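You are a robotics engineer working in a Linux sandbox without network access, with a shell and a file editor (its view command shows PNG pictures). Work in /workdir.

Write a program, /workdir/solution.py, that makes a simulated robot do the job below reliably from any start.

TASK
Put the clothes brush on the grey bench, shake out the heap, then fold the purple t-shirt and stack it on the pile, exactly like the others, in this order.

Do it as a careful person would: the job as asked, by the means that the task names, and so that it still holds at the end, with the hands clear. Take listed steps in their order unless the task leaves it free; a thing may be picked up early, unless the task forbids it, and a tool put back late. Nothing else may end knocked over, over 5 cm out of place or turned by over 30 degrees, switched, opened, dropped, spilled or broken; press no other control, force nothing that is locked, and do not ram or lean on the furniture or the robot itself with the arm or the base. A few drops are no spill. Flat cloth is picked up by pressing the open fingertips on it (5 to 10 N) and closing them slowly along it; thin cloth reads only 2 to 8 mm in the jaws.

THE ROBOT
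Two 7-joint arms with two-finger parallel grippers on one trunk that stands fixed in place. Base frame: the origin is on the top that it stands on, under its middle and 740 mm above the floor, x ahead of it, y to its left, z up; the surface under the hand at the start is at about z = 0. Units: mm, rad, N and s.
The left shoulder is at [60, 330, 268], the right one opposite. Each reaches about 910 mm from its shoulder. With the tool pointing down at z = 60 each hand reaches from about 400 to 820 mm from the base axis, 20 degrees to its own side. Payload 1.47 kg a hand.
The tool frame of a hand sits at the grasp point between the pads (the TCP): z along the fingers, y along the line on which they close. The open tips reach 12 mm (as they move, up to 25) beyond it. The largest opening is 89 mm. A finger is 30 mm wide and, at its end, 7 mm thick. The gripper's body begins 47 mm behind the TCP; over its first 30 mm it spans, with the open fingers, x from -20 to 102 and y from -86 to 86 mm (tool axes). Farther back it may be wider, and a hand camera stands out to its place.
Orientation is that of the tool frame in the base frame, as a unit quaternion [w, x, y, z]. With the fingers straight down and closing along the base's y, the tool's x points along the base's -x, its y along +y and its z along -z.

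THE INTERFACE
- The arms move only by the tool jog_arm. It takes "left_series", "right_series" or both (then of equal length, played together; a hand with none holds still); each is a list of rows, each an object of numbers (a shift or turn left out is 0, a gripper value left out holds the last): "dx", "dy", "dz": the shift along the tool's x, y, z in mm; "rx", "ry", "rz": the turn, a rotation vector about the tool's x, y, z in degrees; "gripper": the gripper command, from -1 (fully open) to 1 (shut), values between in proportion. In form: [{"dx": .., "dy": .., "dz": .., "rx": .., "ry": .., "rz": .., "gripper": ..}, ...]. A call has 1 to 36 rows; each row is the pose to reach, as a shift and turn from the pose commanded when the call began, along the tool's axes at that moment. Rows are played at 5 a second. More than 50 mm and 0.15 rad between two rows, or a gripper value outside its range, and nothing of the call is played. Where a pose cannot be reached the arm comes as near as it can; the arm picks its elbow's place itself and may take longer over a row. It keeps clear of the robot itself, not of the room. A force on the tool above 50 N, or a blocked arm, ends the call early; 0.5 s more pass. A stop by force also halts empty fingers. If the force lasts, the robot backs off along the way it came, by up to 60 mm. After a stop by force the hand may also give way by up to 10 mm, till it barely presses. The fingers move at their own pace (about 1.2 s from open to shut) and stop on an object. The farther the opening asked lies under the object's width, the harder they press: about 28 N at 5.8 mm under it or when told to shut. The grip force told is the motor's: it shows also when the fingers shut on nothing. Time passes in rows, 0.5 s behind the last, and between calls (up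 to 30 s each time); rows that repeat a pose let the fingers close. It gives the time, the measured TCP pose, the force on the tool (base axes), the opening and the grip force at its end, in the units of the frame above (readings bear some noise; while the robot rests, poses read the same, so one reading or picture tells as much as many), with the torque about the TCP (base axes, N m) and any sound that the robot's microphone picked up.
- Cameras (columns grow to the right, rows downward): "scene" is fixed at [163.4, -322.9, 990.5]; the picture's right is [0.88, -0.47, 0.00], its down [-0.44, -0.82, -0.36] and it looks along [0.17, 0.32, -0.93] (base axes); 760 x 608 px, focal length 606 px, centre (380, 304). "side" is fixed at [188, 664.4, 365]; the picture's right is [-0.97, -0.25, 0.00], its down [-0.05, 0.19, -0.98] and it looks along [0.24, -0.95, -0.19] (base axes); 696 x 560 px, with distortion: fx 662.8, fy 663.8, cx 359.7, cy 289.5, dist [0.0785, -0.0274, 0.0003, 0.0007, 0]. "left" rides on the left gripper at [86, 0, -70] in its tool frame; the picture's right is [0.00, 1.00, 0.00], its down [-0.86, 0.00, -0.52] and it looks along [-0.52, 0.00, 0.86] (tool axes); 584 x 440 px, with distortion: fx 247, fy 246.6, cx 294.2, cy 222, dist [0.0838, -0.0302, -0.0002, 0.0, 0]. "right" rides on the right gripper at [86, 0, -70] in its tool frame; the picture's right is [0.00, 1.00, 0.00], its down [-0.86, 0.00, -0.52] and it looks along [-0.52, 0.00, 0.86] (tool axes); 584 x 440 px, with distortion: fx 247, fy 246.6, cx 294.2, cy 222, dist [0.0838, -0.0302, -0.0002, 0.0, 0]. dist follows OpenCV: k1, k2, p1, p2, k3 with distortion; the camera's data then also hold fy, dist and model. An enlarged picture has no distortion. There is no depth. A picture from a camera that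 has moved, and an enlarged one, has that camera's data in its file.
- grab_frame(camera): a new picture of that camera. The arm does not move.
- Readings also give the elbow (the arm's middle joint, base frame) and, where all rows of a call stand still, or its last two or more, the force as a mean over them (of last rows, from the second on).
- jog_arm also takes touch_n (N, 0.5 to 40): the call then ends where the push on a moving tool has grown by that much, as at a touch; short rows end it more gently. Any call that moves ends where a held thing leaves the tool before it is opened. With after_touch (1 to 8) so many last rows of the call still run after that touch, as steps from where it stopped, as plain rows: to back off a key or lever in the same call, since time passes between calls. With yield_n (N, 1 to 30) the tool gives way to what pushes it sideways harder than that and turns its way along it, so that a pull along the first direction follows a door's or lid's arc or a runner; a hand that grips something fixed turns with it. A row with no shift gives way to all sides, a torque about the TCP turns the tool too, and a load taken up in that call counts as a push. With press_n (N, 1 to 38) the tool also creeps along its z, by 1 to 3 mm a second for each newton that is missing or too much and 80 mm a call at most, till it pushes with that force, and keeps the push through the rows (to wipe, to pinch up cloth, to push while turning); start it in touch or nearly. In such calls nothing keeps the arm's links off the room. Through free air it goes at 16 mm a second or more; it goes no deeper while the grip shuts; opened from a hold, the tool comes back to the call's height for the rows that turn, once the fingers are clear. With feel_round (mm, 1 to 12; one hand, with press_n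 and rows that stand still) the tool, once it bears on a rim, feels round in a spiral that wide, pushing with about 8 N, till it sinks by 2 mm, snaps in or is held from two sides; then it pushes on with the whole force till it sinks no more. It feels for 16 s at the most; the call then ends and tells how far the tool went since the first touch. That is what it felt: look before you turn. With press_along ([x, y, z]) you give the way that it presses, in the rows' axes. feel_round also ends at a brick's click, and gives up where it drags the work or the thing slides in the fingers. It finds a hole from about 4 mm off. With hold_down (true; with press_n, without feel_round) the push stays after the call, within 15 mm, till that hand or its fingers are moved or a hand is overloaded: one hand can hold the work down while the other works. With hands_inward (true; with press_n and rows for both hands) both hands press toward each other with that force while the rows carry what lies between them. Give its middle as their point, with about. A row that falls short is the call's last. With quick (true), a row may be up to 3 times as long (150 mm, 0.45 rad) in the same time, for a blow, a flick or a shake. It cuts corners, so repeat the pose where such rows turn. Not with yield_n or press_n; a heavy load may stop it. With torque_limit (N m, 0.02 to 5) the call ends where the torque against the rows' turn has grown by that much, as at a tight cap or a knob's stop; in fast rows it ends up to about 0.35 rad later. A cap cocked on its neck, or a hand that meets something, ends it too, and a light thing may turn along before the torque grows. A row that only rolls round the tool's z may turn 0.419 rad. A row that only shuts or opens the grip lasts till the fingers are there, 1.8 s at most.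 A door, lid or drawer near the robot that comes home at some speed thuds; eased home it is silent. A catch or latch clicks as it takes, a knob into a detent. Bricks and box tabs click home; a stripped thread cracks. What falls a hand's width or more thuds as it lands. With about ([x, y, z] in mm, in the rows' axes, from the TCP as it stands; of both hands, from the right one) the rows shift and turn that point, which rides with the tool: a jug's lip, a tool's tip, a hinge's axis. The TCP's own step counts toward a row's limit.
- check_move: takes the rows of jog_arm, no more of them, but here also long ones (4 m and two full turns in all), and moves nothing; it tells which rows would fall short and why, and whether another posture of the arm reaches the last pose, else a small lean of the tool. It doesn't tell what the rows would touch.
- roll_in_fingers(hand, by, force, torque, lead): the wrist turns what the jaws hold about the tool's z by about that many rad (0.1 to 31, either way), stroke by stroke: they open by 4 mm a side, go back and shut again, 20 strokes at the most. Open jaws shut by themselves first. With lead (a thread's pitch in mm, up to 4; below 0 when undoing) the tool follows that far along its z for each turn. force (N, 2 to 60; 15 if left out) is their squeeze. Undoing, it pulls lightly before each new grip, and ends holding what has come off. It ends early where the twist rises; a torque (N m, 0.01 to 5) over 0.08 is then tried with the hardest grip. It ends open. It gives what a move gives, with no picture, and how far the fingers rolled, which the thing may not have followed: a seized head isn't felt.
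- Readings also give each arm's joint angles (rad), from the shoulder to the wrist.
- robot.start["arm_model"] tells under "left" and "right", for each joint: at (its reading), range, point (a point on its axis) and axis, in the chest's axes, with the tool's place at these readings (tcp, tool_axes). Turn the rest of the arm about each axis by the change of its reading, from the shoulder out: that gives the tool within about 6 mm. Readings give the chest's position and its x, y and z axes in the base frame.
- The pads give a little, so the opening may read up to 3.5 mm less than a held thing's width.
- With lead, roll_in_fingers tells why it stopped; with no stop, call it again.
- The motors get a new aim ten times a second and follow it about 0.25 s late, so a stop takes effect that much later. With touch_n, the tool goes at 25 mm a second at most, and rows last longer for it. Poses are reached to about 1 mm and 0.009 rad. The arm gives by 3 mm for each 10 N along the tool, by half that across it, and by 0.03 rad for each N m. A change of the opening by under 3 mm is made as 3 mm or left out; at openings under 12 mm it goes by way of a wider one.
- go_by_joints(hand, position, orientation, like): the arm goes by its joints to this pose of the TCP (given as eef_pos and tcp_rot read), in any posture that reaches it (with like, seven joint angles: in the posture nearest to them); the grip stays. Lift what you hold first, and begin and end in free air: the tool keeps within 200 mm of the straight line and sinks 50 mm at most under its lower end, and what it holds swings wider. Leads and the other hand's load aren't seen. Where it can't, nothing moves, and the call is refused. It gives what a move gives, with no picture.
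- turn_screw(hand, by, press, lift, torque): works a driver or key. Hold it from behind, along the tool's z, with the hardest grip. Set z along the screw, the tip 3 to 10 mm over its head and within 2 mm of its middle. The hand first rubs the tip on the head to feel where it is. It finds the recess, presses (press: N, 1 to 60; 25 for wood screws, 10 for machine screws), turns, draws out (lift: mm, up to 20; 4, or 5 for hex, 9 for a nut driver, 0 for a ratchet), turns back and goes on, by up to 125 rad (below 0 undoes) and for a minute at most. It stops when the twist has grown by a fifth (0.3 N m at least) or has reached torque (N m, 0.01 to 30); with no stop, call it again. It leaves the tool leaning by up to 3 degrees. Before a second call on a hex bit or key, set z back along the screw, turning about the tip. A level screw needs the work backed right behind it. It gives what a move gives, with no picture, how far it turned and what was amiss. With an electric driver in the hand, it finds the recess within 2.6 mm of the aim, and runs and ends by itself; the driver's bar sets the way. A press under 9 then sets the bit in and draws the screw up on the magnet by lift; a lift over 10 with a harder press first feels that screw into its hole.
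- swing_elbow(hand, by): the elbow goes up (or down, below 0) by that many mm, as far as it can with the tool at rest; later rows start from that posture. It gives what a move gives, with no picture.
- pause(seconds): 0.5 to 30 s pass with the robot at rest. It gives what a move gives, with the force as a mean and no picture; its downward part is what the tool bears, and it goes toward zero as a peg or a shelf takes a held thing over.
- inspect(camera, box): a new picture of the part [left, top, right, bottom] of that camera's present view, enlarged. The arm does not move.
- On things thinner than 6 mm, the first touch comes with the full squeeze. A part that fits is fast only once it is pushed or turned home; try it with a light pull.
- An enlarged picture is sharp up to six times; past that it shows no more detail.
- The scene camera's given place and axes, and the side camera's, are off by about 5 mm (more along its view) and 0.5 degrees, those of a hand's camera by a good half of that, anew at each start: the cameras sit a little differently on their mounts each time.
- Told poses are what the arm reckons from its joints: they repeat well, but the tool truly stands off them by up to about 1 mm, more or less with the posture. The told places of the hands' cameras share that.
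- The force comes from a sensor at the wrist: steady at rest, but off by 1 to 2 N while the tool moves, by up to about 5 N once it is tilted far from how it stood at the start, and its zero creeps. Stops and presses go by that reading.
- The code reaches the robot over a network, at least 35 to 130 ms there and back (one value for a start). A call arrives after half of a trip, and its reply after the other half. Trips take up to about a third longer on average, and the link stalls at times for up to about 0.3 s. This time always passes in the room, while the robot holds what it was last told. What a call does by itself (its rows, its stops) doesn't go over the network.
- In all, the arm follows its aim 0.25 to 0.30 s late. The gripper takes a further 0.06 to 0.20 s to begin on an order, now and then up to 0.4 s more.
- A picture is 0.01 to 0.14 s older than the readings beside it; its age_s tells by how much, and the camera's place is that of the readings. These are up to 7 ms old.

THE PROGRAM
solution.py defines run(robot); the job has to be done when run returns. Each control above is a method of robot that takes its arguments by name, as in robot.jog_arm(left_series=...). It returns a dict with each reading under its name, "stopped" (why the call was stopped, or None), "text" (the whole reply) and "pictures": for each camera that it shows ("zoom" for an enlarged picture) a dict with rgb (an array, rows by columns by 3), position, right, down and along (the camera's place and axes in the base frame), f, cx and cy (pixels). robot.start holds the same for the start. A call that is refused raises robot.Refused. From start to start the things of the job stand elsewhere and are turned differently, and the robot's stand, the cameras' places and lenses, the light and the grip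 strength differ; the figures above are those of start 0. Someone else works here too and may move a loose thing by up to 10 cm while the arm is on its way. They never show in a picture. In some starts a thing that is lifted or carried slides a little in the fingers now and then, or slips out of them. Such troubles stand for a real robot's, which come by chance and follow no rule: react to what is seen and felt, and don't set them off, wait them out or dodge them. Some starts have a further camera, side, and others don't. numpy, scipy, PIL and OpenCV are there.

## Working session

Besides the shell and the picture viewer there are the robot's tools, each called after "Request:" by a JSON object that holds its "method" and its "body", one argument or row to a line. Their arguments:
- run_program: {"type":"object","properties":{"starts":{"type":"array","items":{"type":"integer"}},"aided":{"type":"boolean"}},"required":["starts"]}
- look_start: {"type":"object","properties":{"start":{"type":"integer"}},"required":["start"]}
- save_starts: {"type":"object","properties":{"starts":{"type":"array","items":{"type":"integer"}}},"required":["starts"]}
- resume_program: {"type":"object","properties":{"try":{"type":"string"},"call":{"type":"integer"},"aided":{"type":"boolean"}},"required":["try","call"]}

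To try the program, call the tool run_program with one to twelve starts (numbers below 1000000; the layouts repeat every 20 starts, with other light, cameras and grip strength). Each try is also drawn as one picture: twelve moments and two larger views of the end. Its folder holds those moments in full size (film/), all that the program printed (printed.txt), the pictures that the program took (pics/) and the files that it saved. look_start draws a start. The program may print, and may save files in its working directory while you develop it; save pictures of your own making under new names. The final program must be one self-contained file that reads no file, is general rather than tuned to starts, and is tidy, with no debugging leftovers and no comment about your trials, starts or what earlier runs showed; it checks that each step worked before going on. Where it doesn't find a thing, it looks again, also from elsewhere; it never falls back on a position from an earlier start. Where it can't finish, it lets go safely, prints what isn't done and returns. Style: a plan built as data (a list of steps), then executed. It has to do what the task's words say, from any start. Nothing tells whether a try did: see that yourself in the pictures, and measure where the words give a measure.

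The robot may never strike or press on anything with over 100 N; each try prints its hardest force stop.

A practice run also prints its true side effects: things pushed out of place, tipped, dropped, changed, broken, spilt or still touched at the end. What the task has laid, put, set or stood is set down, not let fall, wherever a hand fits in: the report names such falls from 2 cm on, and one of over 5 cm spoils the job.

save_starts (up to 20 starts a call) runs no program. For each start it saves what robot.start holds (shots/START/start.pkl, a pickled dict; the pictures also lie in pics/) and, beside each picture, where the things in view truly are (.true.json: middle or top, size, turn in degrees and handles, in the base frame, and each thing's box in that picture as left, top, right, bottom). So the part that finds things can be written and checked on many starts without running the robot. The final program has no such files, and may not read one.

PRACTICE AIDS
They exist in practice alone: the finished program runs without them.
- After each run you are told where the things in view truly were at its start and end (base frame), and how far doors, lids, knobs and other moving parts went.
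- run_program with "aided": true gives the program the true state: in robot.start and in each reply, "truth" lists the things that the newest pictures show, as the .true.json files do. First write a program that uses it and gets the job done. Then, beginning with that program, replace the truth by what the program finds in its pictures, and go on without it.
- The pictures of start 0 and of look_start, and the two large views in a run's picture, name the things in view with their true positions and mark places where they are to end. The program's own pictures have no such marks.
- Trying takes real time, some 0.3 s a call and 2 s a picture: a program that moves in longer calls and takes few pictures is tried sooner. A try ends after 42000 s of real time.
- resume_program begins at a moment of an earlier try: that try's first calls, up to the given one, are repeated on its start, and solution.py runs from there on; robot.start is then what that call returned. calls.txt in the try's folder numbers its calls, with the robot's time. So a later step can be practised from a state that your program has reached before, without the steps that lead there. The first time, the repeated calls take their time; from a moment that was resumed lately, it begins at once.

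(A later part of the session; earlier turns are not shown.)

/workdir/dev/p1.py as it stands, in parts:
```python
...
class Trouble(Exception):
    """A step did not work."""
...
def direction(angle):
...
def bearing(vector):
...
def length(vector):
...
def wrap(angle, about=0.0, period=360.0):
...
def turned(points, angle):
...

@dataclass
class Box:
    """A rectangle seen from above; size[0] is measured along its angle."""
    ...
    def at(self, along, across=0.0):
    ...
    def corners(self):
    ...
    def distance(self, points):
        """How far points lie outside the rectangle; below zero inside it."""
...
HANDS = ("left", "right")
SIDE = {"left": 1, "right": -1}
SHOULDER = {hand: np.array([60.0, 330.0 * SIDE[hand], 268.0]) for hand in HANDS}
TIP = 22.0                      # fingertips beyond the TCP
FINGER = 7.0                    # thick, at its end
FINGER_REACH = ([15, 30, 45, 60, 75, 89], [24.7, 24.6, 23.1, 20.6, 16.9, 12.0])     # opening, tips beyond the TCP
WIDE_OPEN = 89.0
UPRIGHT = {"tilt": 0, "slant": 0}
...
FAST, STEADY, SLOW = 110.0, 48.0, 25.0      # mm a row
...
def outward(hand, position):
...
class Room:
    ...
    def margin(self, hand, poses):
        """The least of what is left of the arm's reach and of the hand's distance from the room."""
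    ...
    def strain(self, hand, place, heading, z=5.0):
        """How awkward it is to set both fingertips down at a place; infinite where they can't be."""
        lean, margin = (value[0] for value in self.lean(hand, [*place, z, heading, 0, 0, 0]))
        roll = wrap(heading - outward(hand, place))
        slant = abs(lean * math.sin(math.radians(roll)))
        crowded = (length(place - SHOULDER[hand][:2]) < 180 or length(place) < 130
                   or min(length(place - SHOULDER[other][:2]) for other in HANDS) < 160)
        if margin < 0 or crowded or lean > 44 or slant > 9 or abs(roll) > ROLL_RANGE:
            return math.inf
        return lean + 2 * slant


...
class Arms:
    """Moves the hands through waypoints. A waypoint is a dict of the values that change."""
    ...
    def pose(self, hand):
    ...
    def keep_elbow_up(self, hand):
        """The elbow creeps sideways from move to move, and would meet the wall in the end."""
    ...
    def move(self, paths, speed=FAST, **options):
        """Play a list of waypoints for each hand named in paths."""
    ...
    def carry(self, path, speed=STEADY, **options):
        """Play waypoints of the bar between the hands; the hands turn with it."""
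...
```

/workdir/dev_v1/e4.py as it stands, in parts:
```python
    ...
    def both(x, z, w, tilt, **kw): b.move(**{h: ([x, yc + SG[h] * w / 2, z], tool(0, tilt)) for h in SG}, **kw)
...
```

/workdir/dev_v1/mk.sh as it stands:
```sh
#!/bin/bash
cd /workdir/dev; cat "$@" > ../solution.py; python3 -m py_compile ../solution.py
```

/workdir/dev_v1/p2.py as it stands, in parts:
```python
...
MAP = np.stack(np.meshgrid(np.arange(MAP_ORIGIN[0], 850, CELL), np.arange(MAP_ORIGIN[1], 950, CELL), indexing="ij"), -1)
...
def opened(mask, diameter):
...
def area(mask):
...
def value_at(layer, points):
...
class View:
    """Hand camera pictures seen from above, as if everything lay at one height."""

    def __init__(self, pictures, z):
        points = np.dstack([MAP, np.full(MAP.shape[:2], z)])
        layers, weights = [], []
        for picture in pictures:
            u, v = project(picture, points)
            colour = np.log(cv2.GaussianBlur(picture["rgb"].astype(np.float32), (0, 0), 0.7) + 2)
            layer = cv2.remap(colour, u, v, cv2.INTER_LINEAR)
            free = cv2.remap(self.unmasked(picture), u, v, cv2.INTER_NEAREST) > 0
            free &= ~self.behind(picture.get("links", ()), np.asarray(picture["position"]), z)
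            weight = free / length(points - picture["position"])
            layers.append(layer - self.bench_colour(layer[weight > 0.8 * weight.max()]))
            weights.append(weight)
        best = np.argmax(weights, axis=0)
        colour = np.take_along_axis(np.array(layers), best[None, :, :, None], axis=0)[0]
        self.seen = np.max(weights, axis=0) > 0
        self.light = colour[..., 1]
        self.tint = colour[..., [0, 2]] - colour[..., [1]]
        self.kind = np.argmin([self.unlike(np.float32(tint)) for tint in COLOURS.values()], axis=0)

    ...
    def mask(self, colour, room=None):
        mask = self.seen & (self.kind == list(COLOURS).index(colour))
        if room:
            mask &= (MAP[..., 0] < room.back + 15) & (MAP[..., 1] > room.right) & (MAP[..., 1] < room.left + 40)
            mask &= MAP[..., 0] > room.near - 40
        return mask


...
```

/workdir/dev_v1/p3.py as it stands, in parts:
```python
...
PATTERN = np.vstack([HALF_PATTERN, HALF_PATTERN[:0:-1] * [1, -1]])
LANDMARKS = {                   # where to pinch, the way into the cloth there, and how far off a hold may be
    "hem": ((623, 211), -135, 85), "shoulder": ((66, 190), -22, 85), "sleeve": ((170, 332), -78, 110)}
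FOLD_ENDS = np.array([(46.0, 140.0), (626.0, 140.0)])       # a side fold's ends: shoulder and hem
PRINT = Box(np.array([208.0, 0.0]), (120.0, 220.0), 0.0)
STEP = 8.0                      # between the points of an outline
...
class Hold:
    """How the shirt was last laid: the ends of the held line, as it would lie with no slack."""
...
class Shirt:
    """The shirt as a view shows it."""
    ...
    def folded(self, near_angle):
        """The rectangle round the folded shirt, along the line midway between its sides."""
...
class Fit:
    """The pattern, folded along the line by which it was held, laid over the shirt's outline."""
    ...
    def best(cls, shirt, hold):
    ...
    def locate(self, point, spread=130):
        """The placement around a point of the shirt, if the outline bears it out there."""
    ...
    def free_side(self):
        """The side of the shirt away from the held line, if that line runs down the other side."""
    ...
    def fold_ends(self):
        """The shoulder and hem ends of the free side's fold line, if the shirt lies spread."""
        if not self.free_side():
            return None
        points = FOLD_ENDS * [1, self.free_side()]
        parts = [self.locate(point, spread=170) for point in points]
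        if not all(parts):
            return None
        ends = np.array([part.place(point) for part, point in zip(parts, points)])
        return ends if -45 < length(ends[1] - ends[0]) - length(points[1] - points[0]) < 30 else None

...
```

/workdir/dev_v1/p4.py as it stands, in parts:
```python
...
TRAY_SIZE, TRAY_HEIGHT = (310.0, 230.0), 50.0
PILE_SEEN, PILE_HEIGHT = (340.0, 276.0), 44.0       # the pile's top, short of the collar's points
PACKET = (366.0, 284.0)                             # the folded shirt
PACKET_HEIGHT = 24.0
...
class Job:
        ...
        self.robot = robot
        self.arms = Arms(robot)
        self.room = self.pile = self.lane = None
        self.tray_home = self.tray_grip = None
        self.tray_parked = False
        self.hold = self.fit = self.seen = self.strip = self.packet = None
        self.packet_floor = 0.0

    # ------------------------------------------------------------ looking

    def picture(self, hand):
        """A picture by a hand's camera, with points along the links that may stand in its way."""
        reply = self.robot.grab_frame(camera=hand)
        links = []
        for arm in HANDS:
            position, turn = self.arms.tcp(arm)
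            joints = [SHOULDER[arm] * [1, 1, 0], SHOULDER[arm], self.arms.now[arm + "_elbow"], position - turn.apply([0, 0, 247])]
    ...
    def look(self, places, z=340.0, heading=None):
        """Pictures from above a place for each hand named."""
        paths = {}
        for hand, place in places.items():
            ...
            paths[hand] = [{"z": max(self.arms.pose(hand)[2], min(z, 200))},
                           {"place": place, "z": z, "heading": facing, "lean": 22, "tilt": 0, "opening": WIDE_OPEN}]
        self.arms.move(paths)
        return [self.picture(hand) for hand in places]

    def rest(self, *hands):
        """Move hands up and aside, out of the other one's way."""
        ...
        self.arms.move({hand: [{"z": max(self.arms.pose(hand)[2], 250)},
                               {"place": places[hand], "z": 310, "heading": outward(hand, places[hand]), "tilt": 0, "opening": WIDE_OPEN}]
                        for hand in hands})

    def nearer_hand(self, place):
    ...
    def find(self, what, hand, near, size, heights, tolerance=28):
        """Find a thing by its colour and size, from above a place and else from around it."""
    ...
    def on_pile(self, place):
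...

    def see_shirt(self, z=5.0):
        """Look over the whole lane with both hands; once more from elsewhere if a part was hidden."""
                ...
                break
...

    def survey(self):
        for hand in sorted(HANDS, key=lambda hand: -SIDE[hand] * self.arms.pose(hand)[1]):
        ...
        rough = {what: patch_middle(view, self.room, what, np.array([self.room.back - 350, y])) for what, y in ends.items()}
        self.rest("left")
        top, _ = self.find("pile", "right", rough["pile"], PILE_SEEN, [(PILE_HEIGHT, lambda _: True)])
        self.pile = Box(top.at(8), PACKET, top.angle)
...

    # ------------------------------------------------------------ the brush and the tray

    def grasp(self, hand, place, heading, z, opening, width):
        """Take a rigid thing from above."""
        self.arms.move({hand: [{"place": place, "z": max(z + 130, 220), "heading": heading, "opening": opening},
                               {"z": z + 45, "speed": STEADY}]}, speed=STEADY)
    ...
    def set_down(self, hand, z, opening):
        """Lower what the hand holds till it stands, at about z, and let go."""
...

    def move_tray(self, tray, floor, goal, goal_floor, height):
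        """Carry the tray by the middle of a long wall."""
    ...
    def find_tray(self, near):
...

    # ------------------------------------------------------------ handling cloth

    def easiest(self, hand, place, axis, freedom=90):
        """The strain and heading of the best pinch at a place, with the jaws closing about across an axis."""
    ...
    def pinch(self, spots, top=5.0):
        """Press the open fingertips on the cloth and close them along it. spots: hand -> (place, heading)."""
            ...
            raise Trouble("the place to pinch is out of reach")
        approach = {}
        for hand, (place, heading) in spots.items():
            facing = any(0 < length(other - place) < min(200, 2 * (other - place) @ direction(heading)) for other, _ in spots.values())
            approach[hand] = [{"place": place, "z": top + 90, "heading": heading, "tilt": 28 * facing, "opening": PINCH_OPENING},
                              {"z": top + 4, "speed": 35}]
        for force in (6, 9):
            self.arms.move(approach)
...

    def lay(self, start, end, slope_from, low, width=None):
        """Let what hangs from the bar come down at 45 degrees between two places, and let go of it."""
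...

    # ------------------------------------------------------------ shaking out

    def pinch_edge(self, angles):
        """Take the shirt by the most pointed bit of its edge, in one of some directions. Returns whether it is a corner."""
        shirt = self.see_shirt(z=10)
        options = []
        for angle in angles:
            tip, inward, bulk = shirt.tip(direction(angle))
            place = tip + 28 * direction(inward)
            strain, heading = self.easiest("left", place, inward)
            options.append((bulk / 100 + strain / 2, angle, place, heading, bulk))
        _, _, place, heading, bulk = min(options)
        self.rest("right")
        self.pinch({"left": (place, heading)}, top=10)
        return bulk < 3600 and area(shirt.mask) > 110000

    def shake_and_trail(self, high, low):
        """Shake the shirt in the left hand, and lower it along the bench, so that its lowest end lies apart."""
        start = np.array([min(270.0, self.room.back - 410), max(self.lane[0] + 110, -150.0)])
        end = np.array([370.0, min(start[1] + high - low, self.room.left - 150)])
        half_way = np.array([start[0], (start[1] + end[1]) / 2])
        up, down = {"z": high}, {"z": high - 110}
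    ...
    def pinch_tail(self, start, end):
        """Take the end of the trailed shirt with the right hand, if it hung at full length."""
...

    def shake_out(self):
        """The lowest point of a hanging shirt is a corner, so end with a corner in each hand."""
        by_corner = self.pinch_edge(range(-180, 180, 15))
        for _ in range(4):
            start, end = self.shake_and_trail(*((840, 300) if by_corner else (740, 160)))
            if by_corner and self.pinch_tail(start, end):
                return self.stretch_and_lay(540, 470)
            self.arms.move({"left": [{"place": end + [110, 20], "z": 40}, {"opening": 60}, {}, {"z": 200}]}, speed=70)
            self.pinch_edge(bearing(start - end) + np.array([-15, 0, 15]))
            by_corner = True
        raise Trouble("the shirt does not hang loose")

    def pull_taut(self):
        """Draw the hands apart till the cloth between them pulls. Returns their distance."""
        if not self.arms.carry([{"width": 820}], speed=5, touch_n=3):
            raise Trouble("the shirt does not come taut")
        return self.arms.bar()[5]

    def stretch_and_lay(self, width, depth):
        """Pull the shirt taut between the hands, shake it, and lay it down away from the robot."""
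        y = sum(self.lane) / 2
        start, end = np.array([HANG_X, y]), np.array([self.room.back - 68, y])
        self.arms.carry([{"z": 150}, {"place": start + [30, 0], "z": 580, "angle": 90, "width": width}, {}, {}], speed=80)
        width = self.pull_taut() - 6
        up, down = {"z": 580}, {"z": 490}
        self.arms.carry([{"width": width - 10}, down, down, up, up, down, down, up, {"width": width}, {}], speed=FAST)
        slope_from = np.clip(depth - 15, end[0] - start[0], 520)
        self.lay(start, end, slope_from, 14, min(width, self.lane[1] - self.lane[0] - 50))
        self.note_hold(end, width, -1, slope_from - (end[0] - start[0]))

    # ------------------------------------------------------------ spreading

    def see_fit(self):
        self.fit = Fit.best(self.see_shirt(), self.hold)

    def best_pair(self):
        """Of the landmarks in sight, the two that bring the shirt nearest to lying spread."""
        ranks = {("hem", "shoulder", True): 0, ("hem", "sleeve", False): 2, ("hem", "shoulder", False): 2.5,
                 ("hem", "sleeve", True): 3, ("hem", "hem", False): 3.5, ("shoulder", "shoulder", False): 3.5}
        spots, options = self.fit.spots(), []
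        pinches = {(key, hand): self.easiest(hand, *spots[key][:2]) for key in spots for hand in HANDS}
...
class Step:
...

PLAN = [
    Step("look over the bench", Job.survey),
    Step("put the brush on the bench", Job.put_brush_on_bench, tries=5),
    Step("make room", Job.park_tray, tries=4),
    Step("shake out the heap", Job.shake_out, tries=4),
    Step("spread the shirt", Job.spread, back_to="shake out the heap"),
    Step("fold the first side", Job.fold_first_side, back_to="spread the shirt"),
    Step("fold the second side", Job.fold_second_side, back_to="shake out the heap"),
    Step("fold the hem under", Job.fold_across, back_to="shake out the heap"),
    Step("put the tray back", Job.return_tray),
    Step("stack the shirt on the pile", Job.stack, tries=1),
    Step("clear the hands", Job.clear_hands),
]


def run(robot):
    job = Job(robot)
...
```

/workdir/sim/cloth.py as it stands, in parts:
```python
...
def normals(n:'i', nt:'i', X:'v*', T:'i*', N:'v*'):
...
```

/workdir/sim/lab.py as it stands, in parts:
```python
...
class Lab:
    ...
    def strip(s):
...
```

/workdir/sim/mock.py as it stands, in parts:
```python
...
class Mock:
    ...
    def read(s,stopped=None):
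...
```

```bash
cd /workdir/dev; python3 - <<'E'
s=open('p4.py').read()
def rep(a,b):
    global s
    assert s.count(a)==1,(s.count(a),a)
    s=s.replace(a,b)
def between(a,b,new):
    global s
    i=s.index(a); j=s.index(b,i); s=s[:i]+new+s[j:]

between('PACKET = (366.0','    # ------------------------------------------------------------ looking','''PACKET = (362.0, 280.0)                             # the folded shirt
PINCH_OPENING = 60.0
PLEAT = 20.0                    # a fold comes to lie so far beyond the fingertips that laid it
HANG_X = 235.0                  # the shirt hangs clear of the arms' feet here
HEM_SHORT = 34.0                # the folded hem ends so far short of the collar's points
SCOOP = dict(hem_bite=38.0, hem_thick=7.0, bite=42.0, thick=13.0, slant=28.0, force=9.0, inset=27.0)


class Job:
    def __init__(self, robot):
        self.robot = robot
        self.arms = Arms(robot)
        self.room = self.pile = self.lane = self.hem_y = None
        self.tray_place = self.tray_home = None
        self.hold = self.fit = self.corner = self.seen = self.strip = self.packet = None

''')
rep('''"lean": 22, "tilt": 0, "opening": WIDE_OPEN}]
        self.arms.move(paths)
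''','''"lean": 22, **UPRIGHT, "opening": WIDE_OPEN}]
        self.arms.move(paths)
        for hand in places:
            self.arms.keep_elbow_up(hand)
''')
rep('''"heading": outward(hand, places[hand]), "tilt": 0, "opening": WIDE_OPEN}]
                        for hand in hands})
''','''"heading": outward(hand, places[hand]), **UPRIGHT, "opening": WIDE_OPEN}]
                        for hand in hands})

    def work_with(self, hand):
        self.rest(*(other for other in HANDS if other != hand))
        return hand
''')
between('    def see_shirt(','    def survey(','''    def floor(self, place):
        return PILE_HEIGHT * self.on_pile(place)

    def see_shirt(self, z=5.0, heaped=False):
        """Look over the whole lane with both hands; again from elsewhere if a part was hidden."""
        middle, pictures = np.array([self.room.back - 220, self.hem_y + 335]), []
        for shift, apart in (([0, 0], 190), ([-130, 0], 260), ([-60, -260], 190)):
            pictures += self.look({hand: middle + shift + [0, SIDE[hand] * apart] for hand in HANDS}, heading=0)
            view = View(pictures, z, carve=heaped)
            if area(opened(view.mask("shirt", self.room), 20)) > 15000 and Shirt(view, self.room).hidden < 60:
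                break
        return Shirt(view, self.room)

    def find_pile(self, near):
        top, _ = self.find("pile", self.work_with("right"), near, PILE_SEEN, [(PILE_HEIGHT, lambda _: True)])
        self.pile = Box(top.at(8), PACKET, top.angle)

''')
between('''        self.rest("left")
        top, _ = self.find("pile"''','''    # ------------------------------------------------------------ the brush''','''        self.find_pile(rough["pile"])
        self.tray_place = rough["tray"]
        self.lane = (self.pile.corners()[:, 1].max() + 10, self.room.left - 5)
        self.hem_y = max(self.lane[0] + 22, min(-130, self.room.left - 650))

''')
rep('''"heading": heading, "opening": opening},''','''"heading": heading, **UPRIGHT, "opening": opening},''')
between('    def move_tray(','    # ------------------------------------------------------------ handling cloth','''    def find_tray(self):
        near = self.tray_place
        hand = self.work_with("left" if near[1] > -100 else "right")
        return self.find("tray", hand, near, TRAY_SIZE, [(PILE_HEIGHT + TRAY_HEIGHT, self.on_pile), (TRAY_HEIGHT, lambda _: True)])[0]

    def tray_grip(self, tray, goal):
        """The strain, the hand, the wall and the turn for carrying the tray by the middle of a long wall."""
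        options = []
        for hand, side, half_turn in itertools.product(HANDS, (1, -1), (0, 180)):
            wall = side * (TRAY_SIZE[1] / 2 - 4)
            strain = sum(self.room.strain(hand, box.at(0, wall), box.angle + half_turn, z=60) for box in (tray, goal))
            options.append((strain - SIDE[hand] * side + half_turn / 90, hand, wall, half_turn))
        return min(options)

    def carry_tray(self, tray, goal):
        """The way leads round the foot of the arm that carries, and high over the shirt."""
        _, hand, wall, half_turn = self.tray_grip(tray, goal)
        foot, path = SHOULDER[self.work_with(hand)][:2], []
        ends = [(outward(hand, box.middle), length(box.middle - foot), box.angle, 230 if box.middle[0] > 280 else 120) for box in (tray, goal)]
        for around, radius, angle, z in np.linspace(*ends, 7):
            middle = np.clip(foot + radius * direction(around), [-200, self.room.right + 210], [self.room.back - 210, 1000])
            path.append({"place": Box(middle, TRAY_SIZE, angle).at(0, wall), "z": z, "heading": angle + half_turn})
        path[0]["place"], path[-1]["place"] = tray.at(0, wall), goal.at(0, wall)
        self.grasp(hand, path[0]["place"], path[0]["heading"], self.floor(tray.middle) + 16, 45, (0.8, 8))
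        self.arms.move({hand: [{"z": self.floor(tray.middle) + 50, "speed": SLOW}, *path]}, speed=40)
        self.set_down(hand, self.floor(goal.middle) + 16, 45)
        self.tray_place = goal.middle

    def bring_tray(self, tray, goal, relay):
        """Move the tray till it stands at the goal; by way of a relay place if no hand reaches both."""
        for _ in range(4):
            tray.angle = wrap(tray.angle, goal.angle if length(tray.middle - goal.middle) < 150 else 90 * np.sign(tray.middle[1]) * (tray.middle[0] < 100), 180)
            if length(tray.middle - goal.middle) < 20 and abs(tray.angle - goal.angle) < 10:
                return
            stops = [stop for stop in (goal, relay) if self.tray_grip(tray, stop)[0] < math.inf]
            if not stops:
                break
            self.carry_tray(tray, stops[0])
            tray = self.find_tray()
        raise Trouble("the tray does not get to its place")

    def park_tray(self):
        """The shirt needs the tray's place too, so the tray waits beside the foot of an arm."""
        tray, side = self.find_tray(), 1 if self.room.left > 660 else -1
        self.tray_home = self.tray_home or Box(tray.middle, TRAY_SIZE, tray.angle)
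        wall = np.array([[TRAY_SIZE[1] / 2, 590 * side + along] for along in np.linspace(-155, 155, 12)])
        x = next((x for x in np.arange(30.0, -10.0, -5.0) if self.pile.distance(wall + [x, 0]).min() > 45), -10.0)
        self.bring_tray(tray, Box(np.array([x, 590.0 * side]), TRAY_SIZE, 90.0 * side), Box(self.pile.at(0, 10), TRAY_SIZE, self.pile.angle))

    def return_tray(self):
        relay = Box(np.array([self.room.back - 330, max(self.lane[0] + 170, 0)]), TRAY_SIZE, 0.0)
        self.bring_tray(self.find_tray(), self.tray_home, relay)

''')
rep('''        approach = {}
        for hand, (place, heading) in spots.items():
            facing = any(0 < length(other - place) < min(200, 2 * (other - place) @ direction(heading)) for other, _ in spots.values())
            approach[hand] = [{"place": place, "z": top + 90, "heading": heading, "tilt": 28 * facing, "opening": PINCH_OPENING},
                              {"z": top + 4, "speed": 35}]
''','''        approach = {hand: [{"place": place, "z": top + 90, "heading": heading, **UPRIGHT, "opening": PINCH_OPENING},
                           {"z": top + 4, "speed": 35}] for hand, (place, heading) in spots.items()}
''')
between('    def lay(self','    # ------------------------------------------------------------ shaking out','''    def scoop_poses(self, hand, place, inward, thickness):
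        """The inner finger rests on the cloth at a place, while the outer one slides up to it along the bench."""
        gaps = np.arange(62.0, 15.0, -6.0)
        slant = np.minimum(np.arcsin(thickness / (gaps + FINGER)), math.radians(SCOOP["slant"]))
        beyond = np.interp(gaps, *FINGER_REACH) - TIP
        back = gaps / 2 * np.cos(slant) + beyond * np.sin(slant)
        z = (gaps / 2 + FINGER) * np.sin(slant) + beyond * np.cos(slant)
        ways = sorted(itertools.product(range(-30, 31, 10), range(0, 25, 6)), key=lambda way: abs(way[0]) + 1.5 * way[1])
        for off, tilt in ways:
            heading = wrap(inward + off - 90, 0, 180)
            side = np.sign(wrap(inward + off - heading))
            poses = np.column_stack([place - np.outer(back, direction(inward + off)), z + tilt / 4,
                                     np.tile([heading, 0, tilt], (len(gaps), 1)), side * np.degrees(slant), gaps])
            if self.room.margin(hand, poses).min() >= 0:
                return poses
        raise Trouble("the place to scoop is out of reach")

    def scoop(self, spots, inward, thickness):
        """Take all the layers at an edge of the folded shirt; a pinch from above would get only the top ones."""
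        poses = {hand: self.scoop_poses(hand, place, inward, thickness) for hand, place in spots.items()}
        paths = {hand: [{name: pose[index] for name, index in Arms.POSE.items()} for pose in poses[hand]] for hand in poses}
        self.arms.move({hand: [{**path[0], "z": 130}, {"z": path[0]["z"] + 3, "speed": 35}] for hand, path in paths.items()})
        self.arms.move({hand: [{}, {}] for hand in paths}, speed=STEADY, press_n=SCOOP["force"])
        for hand, path in paths.items():
            offset = self.arms.pose(hand)[2] - path[0]["z"]
            for waypoint in path:
                waypoint["z"] += min(offset, 1.5)
        self.arms.move({hand: [*path[1:], {"opening": 0, "z": path[-1]["z"] + 2}, {}, {}] for hand, path in paths.items()}, speed=STEADY)
        self.arms.holding |= set(spots)
        if min(map(self.arms.gap, spots)) < 1.2:
            raise Trouble("the fingers caught no cloth")

    def lay(self, start, end, slope_from, low, width=None):
        """Let what hangs from the bar come down at 45 degrees between two places, and let go of it."""
        run = length(end - start)
        slope = min(run, slope_from - low)
        width = width or self.arms.bar()[5]
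        self.arms.carry([{"place": start, "z": slope_from},
                         {"place": start + (end - start) * slope / run, "z": slope_from - slope},
                         {"place": end, "z": low, "width": width, "speed": SLOW}, {},
                         {"opening": 36}, {}, {"z": low + 90}])

    @staticmethod
    def smoothing_release(place, z, toward):
        """Waypoints that open the hands and stroke the end of the cloth over as they leave."""
        return [{"place": place, "z": z, "speed": SLOW}, {}, {"opening": 30}, {},
                {"place": place + 25 * direction(toward), "z": z + 22, "speed": SLOW}, {"z": z + 100, "slant": 0}]

    def note_hold(self, middle, width, trail, slack=0.0):
        trail = np.array([trail, 0.0])
        self.hold = Hold(middle - slack * trail + np.outer([1, -1], [0, width / 2]), trail, slack)

    def nearest_x(self, ys):
        """The least x at which both hands work at ease, at the given y of each."""
        for x in np.arange(205.0, 300.0, 5.0):
            if all(self.room.strain(hand, np.array([x, y]), 90) < math.inf for hand, y in zip(HANDS, ys)):
                return x
        return HANG_X

''')
between('    def pinch_edge(','    def shake_and_trail(','''    def pinch_edge(self, angles):
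        """Take the shirt by the most pointed bit of its edge, in one of some directions. Returns whether it is a corner."""
        shirt = self.see_shirt(z=10, heaped=True)
        options = []
        for angle in angles:
            tip, inward, bulk = shirt.tip(direction(angle))
            strain, heading = self.easiest("left", tip + 28 * direction(inward), inward)
            options.append((bulk / 100 + strain / 2 + 40 * (abs(self.pile.distance(tip)) < 70), angle, tip, inward, heading, bulk))
        _, _, tip, inward, heading, bulk = min(options)
        self.rest("right")
        try:
            self.pinch({"left": (tip + 28 * direction(inward), heading)}, top=self.floor(tip) + 10)
        except Trouble:
            self.arms.move({"left": [{"z": 150, "opening": PINCH_OPENING}]})
            self.pinch({"left": (tip + 70 * direction(inward), heading)}, top=self.floor(tip) + 15)
            return False
        return bulk < 3600 and area(shirt.mask) > 110000

''')
between('    def shake_out(','@dataclass\nclass Step','''    def shake_out(self):
        """The lowest point of a hanging shirt is a corner, so end with a corner in each hand."""
        corner, self.corner = self.corner, None
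        if corner:
            self.pinch({self.work_with("left"): corner})
        by_corner = bool(corner) or self.pinch_edge(range(-180, 180, 15))
        for _ in range(4):
            start, end = self.shake_and_trail(*((840, 300) if by_corner else (740, 160)))
            if by_corner and self.pinch_tail(start, end):
                self.stretch(540)
                return self.lay_away(470)
            self.arms.move({"left": [{"place": end + [110, 20], "z": 40}, {"opening": 60}, {}, {"z": 200}]}, speed=70)
            self.pinch_edge(bearing(start - end) + np.array([-15, 0, 15]))
            by_corner = True
        raise Trouble("the shirt does not hang loose")

    def stretch(self, width, shakes=2):
        """Lift the shirt, draw the hands apart till it pulls, and shake it."""
        self.arms.carry([{"z": 100}, {"place": [HANG_X + 40, self.hem_y + 320], "z": 580, "angle": 90, "width": width}, {}], speed=80)
        if not self.arms.carry([{"width": 820}], speed=5, touch_n=3):
            raise Trouble("the shirt does not come taut")
        width = self.arms.bar()[5] - 6
        up, down = {"z": 580}, {"z": 490}
        self.arms.carry([{"width": width - 10}, *[down, down, up, up] * shakes, {"width": width}], speed=FAST)

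    def lay_away(self, depth):
        """Lay the stretched shirt down so that the hands end at the wall."""
        y, width = sum(self.lane) / 2, self.arms.bar()[5]
        start, end = np.array([HANG_X, y]), np.array([self.room.back - 68, y])
        slope_from = np.clip(depth - 15, end[0] - start[0], 520)
        self.lay(start, end, slope_from, 14, min(width, self.lane[1] - self.lane[0] - 50))
        self.note_hold(end, width, -1, slope_from - (end[0] - start[0]))

    def lay_toward(self):
        """Lay the stretched shirt down so that the hands end near the robot; what hung on the far side ends on top."""
        y, width = self.hem_y + 312, self.arms.bar()[5]
        start, end = np.array([self.room.back - 75, y]), np.array([self.nearest_x([y + width / 2, y - width / 2]), y])
        self.arms.carry([{"place": [min(start[0], 420), y], "z": 530}, {"place": start + [27, 0], "z": 515}, {}])
        self.lay(start, end, length(end - start) - 10, 14)
        self.note_hold(end - [PLEAT, 0], width, 1)

    # ------------------------------------------------------------ spreading

    def see_fit(self):
        self.fit = Fit.best(self.see_shirt(), self.hold)

    def best_pair(self):
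        """Of the landmarks in sight, the two that bring the shirt nearest to lying spread with its hem to the right."""
        ranks = {("shoulder", True): 0, ("sleeve", False): 2, ("shoulder", False): 2.5, ("sleeve", True): 3}
        spots, options = self.fit.spots() if self.fit.score > 150 else {}, []
        pinches = {key: self.easiest("right" if key[0] == "hem" else "left", *spots[key][:2]) for key in spots}
        upper = [key for key in spots if key[0] != "hem" and pinches[key][0] < math.inf]
        for left, right in itertools.product(upper, spots.keys() & {("hem", 1), ("hem", -1)}):
            span = spots[left][0] - spots[right][0]
            if length(span) > 230 and span[1] > -40 and pinches[right][0] < math.inf:
                ends = np.array([np.multiply(LANDMARKS[name][0], [1, side]) for name, side in (left, right)])
                cost = ranks[left[0], left[1] == right[1]] + 2.5 * (length(ends - self.fit.held).max() < 110)
                cost += sum(spots[key][2] + pinches[key][0] / 80 for key in (left, right))
                options.append((cost, ends, {hand: (spots[key][0], pinches[key][1]) for key, hand in zip((left, right), HANDS)}))
        if options:
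            return min(options, key=lambda option: option[0])[1:]
        if upper:
            key = min(upper, key=lambda key: (key[0] == "sleeve") + spots[key][2] + pinches[key][0] / 80)
            self.corner = spots[key][0], pinches[key][1]
        raise Trouble("no corners of the shirt can be made out that would bring its hem to the right")

    def spread(self):
        """Take better and better pairs of corners, till the shirt lies flat along the bench."""
        for _ in range(5):
            self.see_fit()
            if self.fit.fold_ends() is not None:
                return
            ends, spots = self.best_pair()
            self.pinch(spots)
            self.stretch(length(ends[1] - ends[0]) - 80)
            if ends[0, 1] * ends[1, 1] > 0:
                self.lay_toward()
            else:
                self.lay_away(np.abs((PATTERN - ends[0]) @ direction(bearing(ends[1] - ends[0]) + 90)).max())
        raise Trouble("the shirt does not come to lie flat")

    # ------------------------------------------------------------ folding

    def pinch_line(self, ends):
        """Pinch a line along the bench: its shoulder end with the left hand, its hem end with the right."""
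        axis = bearing(ends[1] - ends[0])
        self.pinch({hand: (end, self.easiest(hand, end, axis, 45)[1]) for hand, end in zip(HANDS, ends)})

    def fold_first_side(self):
        """Lifted by its far fold line and laid toward the robot, the shirt turns over, with that side folded onto it."""
        face_up = self.fit.face_up()
        for _ in range(4):
            ends, turns_over = self.fit.fold_ends(), self.hold.trail[0] > 0
            if ends is None:
                raise Trouble("the shirt does not lie spread")
            self.pinch_line(ends)
            self.stretch(length(ends[1] - ends[0]) - 10, shakes=0)
            self.lay_toward()
            self.see_fit()
            face_up = self.fit.face_up() or face_up != turns_over
            if turns_over and not face_up and self.second_fold() is not None:
                return
        raise Trouble("the first side does not fold")

    def second_fold(self):
        """Where to pinch the sleeve and the hem, and where to bring them; None unless the first fold is straight and in its place."""
        ends, shirt = self.fit.fold_ends(), self.fit.shirt
        if ends is None:
            return None
        fold = shirt.edge[(shirt.normals[:, 0] < -0.8) & (shirt.edge[:, 1] < ends[0, 1]) & (shirt.edge[:, 1] > ends[1, 1])]
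        if len(fold) < 40:
            return None
        line = np.polyfit(fold[:, 1], fold[:, 0], 1)
        halves = ends[:, 0] - FOLD_ENDS[:, 1] - np.polyval(line, ends[:, 1])
        if np.abs(np.polyval(line, fold[:, 1]) - fold[:, 0]).max() > 20 or np.abs(halves - PACKET[1] / 2).max() > 30:
            return None
        grips = [self.side_grip(hand, anchor, points) for hand, anchor, points in zip(HANDS, FOLD_ENDS, (SLEEVE_GRIPS, HEM_GRIPS))]
        if any(grip is None for grip in grips):
            return None
        grips, across = np.array(grips), direction(-math.degrees(math.atan(line[0])))
        beyond = (grips[:, 0] - np.polyval(line, grips[:, 1])) * across[0] - np.clip(2 * halves.mean(), PACKET[1] - 10, PACKET[1] + 6)
        return grips, beyond, across

    def side_grip(self, hand, anchor, points):
        """The first of some points on the far side of the pattern that lies well on the cloth and in reach."""
        side = [1, self.fit.free_side()]
        for place in self.fit.locate(anchor * side, spread=170).place(points * side):
            if value_at(self.fit.shirt.depth, place) > 18 and self.easiest(hand, place, 90, 45)[0] < 25:
                return place
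        return None

    def fold_second_side(self):
        grips, beyond, across = self.second_fold()
        self.pinch_line(grips)
        paths = {}
        for hand, grip, radius in zip(HANDS, grips, beyond):
            way = 2 * radius - PLEAT - 8
            paths[hand] = [{"place": grip - share * way * across, "z": 16 + rise * (0.6 * radius - 5)}
                           for share, rise in ((0.03, 0.2), (0.25, 0.8), (0.55, 1.0), (0.85, 0.6), (1.0, 0.05))]
            paths[hand] += [{}, {"opening": 36}, {}, {"z": 130}]
        self.arms.move(paths, speed=35)
        self.seen = self.see_shirt(z=8)
        self.strip = self.seen.folded(90)
        self.check_shape(self.seen, self.strip, (660, PACKET[1]), (45, 24), 18)

    def check_shape(self, shirt, box, size, tolerance, stray):
        if (np.abs(np.subtract(box.size, size)) > tolerance).any():
            raise Trouble(f"the folded shirt measures {box.size[0]:.0f} by {box.size[1]:.0f} mm")
        if np.abs(box.local(shirt.edge)[:, 1]).max() > box.size[1] / 2 + stray:
            raise Trouble("a part of the shirt sticks out")

    def end_spots(self, box, end, bite):
        """Where the inner fingers go at the two corners of an end; the left hand takes the far one."""
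        edge = box.local(self.seen.edge) * [end, 1]
        sides = edge[np.abs(edge[:, 0] - box.size[0] / 2 + 78) < 34, 1]
        spots = {}
        for hand, across in zip(HANDS, (sides.min() + SCOOP["inset"], sides.max() - SCOOP["inset"])):
            along = edge[np.abs(edge[:, 1] - across) < 10, 0].max()
            spots[hand] = box.at(end * (along - bite), across)
        return spots

    def see_collar(self, angle):
        """The middle of the strip at its collar's points, seen by the hands that hold up its hem."""
        view, hands = View([self.picture(hand) for hand in HANDS], 6.0), self.arms.bar()[:2]
        local = turned(MAP[opened(view.mask("shirt", self.room), 15)] - hands, -angle)
        local = local[(local[:, 0] > 130) & (np.abs(local[:, 1]) < 220)]
        tip = np.percentile(local[:, 0], 99.8) if len(local) > 2000 else 0
        if not 230 < tip < 560:
            raise Trouble("the collar is not in sight")
        sides = np.percentile(local[np.abs(local[:, 0] - tip + 80) < 25, 1], [2, 98])
        return hands + turned([tip, sides.mean()], angle)

    def fold_hem_over(self):
        """Lifting the hem draws the collar to where both hands will reach it; then the hem goes over the fold."""
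        self.find_pile(self.pile.middle)
        angle, along = self.strip.angle, direction(self.strip.angle)
        self.scoop(self.end_spots(self.strip, -1, SCOOP["hem_bite"]), angle, SCOOP["hem_thick"])
        start = self.arms.bar()[:2]
        top = start + along * min(0, max(-215, self.lane[0] - 290) - start[1])
        self.arms.carry([{"z": 40, "speed": SLOW}, {"place": top, "z": 330, "slant": 0}, {"place": top + 70 * along, "z": 315}, {}])
        collar = self.see_collar(angle)
        end = collar - (HEM_SHORT + SCOOP["hem_bite"]) * along
        self.arms.carry([{"place": end - 270 * along, "z": 275, "angle": angle - 90}, {"place": end - 125 * along, "z": 185, "slant": -10},
                         {"place": end - 35 * along, "z": 80}, *self.smoothing_release(end, 30, angle)])
        self.packet = Box(collar - PACKET[0] / 2 * along, PACKET, angle)
        self.see_packet("left", self.packet.at(110), 12.0)

    def see_packet(self, hand, above, z):
        self.seen = Shirt(View(self.look({self.work_with(hand): above}, z=z + 330), z), self.room)
        self.packet = self.seen.folded(self.packet.angle)
        self.check_shape(self.seen, self.packet, PACKET, (30, 24), 15)

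    def stack(self):
        """Hung by its open end and laid down away from the robot, the packet turns face up."""
        packet, pile = self.packet, self.pile
        self.scoop(self.end_spots(packet, 1, SCOOP["bite"]), packet.angle + 180, SCOOP["thick"])
        bar, hang = self.arms.bar(), PACKET[0] - 30 - SCOOP["bite"]
        start, end, z = pile.at(12 - PACKET[0] / 2), pile.at(hang - PACKET[0] / 2), PILE_HEIGHT + hang
        self.arms.carry([{"z": 45, "speed": SLOW}, {"place": bar[:2] - 0.8 * hang * direction(packet.angle), "z": z + 45, "slant": 0},
                         {"place": [max(start[0], 300), start[1]], "angle": bar[4] + pile.angle + 180 - packet.angle},
                         {"place": start, "z": z + 25, "speed": 35}, {}, {}])
        self.arms.carry([{"z": z - 5, "speed": SLOW}, {"place": end - 25 * direction(pile.angle), "z": PILE_HEIGHT + 45},
                         *self.smoothing_release(end, PILE_HEIGHT + 26, pile.angle)])
        self.packet = pile
        self.see_packet("right", pile.middle, PILE_HEIGHT + 14)
        if np.abs(pile.local(self.packet.corners()) - pile.local(pile.corners())).max() > 22:
            raise Trouble("the shirt does not lie square on the pile")
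        if area(self.seen.print) < 450:
            raise Trouble("the shirt does not lie face up")

    # ------------------------------------------------------------ ending

    def let_go(self):
        """Put down whatever is held, and open the hands above it."""
        hands = [hand for hand in HANDS if self.arms.opening[hand] < 25]
        self.arms.holding.clear()
        if not hands:
            return
        stages = [([{"z": min(130, *(self.arms.pose(hand)[2] for hand in hands))}], {"speed": STEADY}),
                  ([{"z": 20}], {"speed": 5, "touch_n": 4}), ([{"opening": 60}, {}, {"z": 220}], {"speed": STEADY})]
        for path, options in stages:
            with contextlib.suppress(Trouble, self.robot.Refused):
                self.arms.move(dict.fromkeys(hands, path), **options)

    def clear_hands(self):
        self.rest(*HANDS)


''')
between('PLAN = [','def run(robot)','''PLAN = [
    Step("look over the bench", Job.survey),
    Step("put the brush on the bench", Job.put_brush_on_bench, tries=5),
    Step("make room", Job.park_tray, tries=4),
    Step("shake out the heap", Job.shake_out, tries=5),
    Step("spread the shirt", Job.spread, tries=6, back_to="shake out the heap"),
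    Step("fold the first side", Job.fold_first_side, tries=4, back_to="spread the shirt"),
    Step("fold the second side", Job.fold_second_side, back_to="shake out the heap"),
    Step("fold the hem over", Job.fold_hem_over, back_to="shake out the heap"),
    Step("stack the shirt on the pile", Job.stack, back_to="shake out the heap"),
    Step("put the tray back", Job.return_tray),
    Step("clear the hands", Job.clear_hands),
]


''')
open('p4.py','w').write(s)

s=open('p3.py').read()
rep('''PRINT = Box(''','''SLEEVE_GRIPS = np.array([(146, 310), (138, 295), (128, 280), (120, 266), (130, 252), (150, 248)], float)
HEM_GRIPS = np.array([(625, 212), (618, 204), (605, 200), (595, 190)], float)
PRINT = Box(''')
rep('''if -45 < length(ends[1] - ends[0]) - length(points[1] - points[0]) < 30 else None''','''if -45 < ends[0, 1] - ends[1, 1] - length(points[1] - points[0]) < 30 else None''')
rep('''if the shirt lies spread."""''','''if the shirt lies spread with its hem to the right."""''')
open('p3.py','w').write(s)

s=open('p2.py').read()
rep('''    """Hand camera pictures seen from above, as if everything lay at one height."""

    def __init__(self, pictures, z):''','''    """Hand camera pictures seen from above, as if everything lay at one height.

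    The top of a heap seems to lie beside it; carve keeps only what all pictures show as shirt.
    """

    def __init__(self, pictures, z, carve=False):''')
rep('''            weights.append(weight)
''','''            blue = layers[-1][..., 2] - layers[-1][..., 1]
            weights.append(weight * np.where(carve & (np.abs(blue) < 0.12), 10, 1))
''')
rep('''(MAP[..., 1] < room.left + 40)
            mask &= MAP[..., 0] > room.near - 40''','''(MAP[..., 1] < room.left + 90)
            mask &= MAP[..., 0] > room.near - 100''')
open('p2.py','w').write(s)
E
sed -i 's/crowded = (length(place - SHOULDER\[hand\]\[:2\]) < 180/crowded = (length(place - SHOULDER[hand][:2]) < 192/' p1.py; bash mk.sh p1.py p2.py p3.py p4.py; wc -l ../solution.py
```

```text
1343 ../solution.py
```

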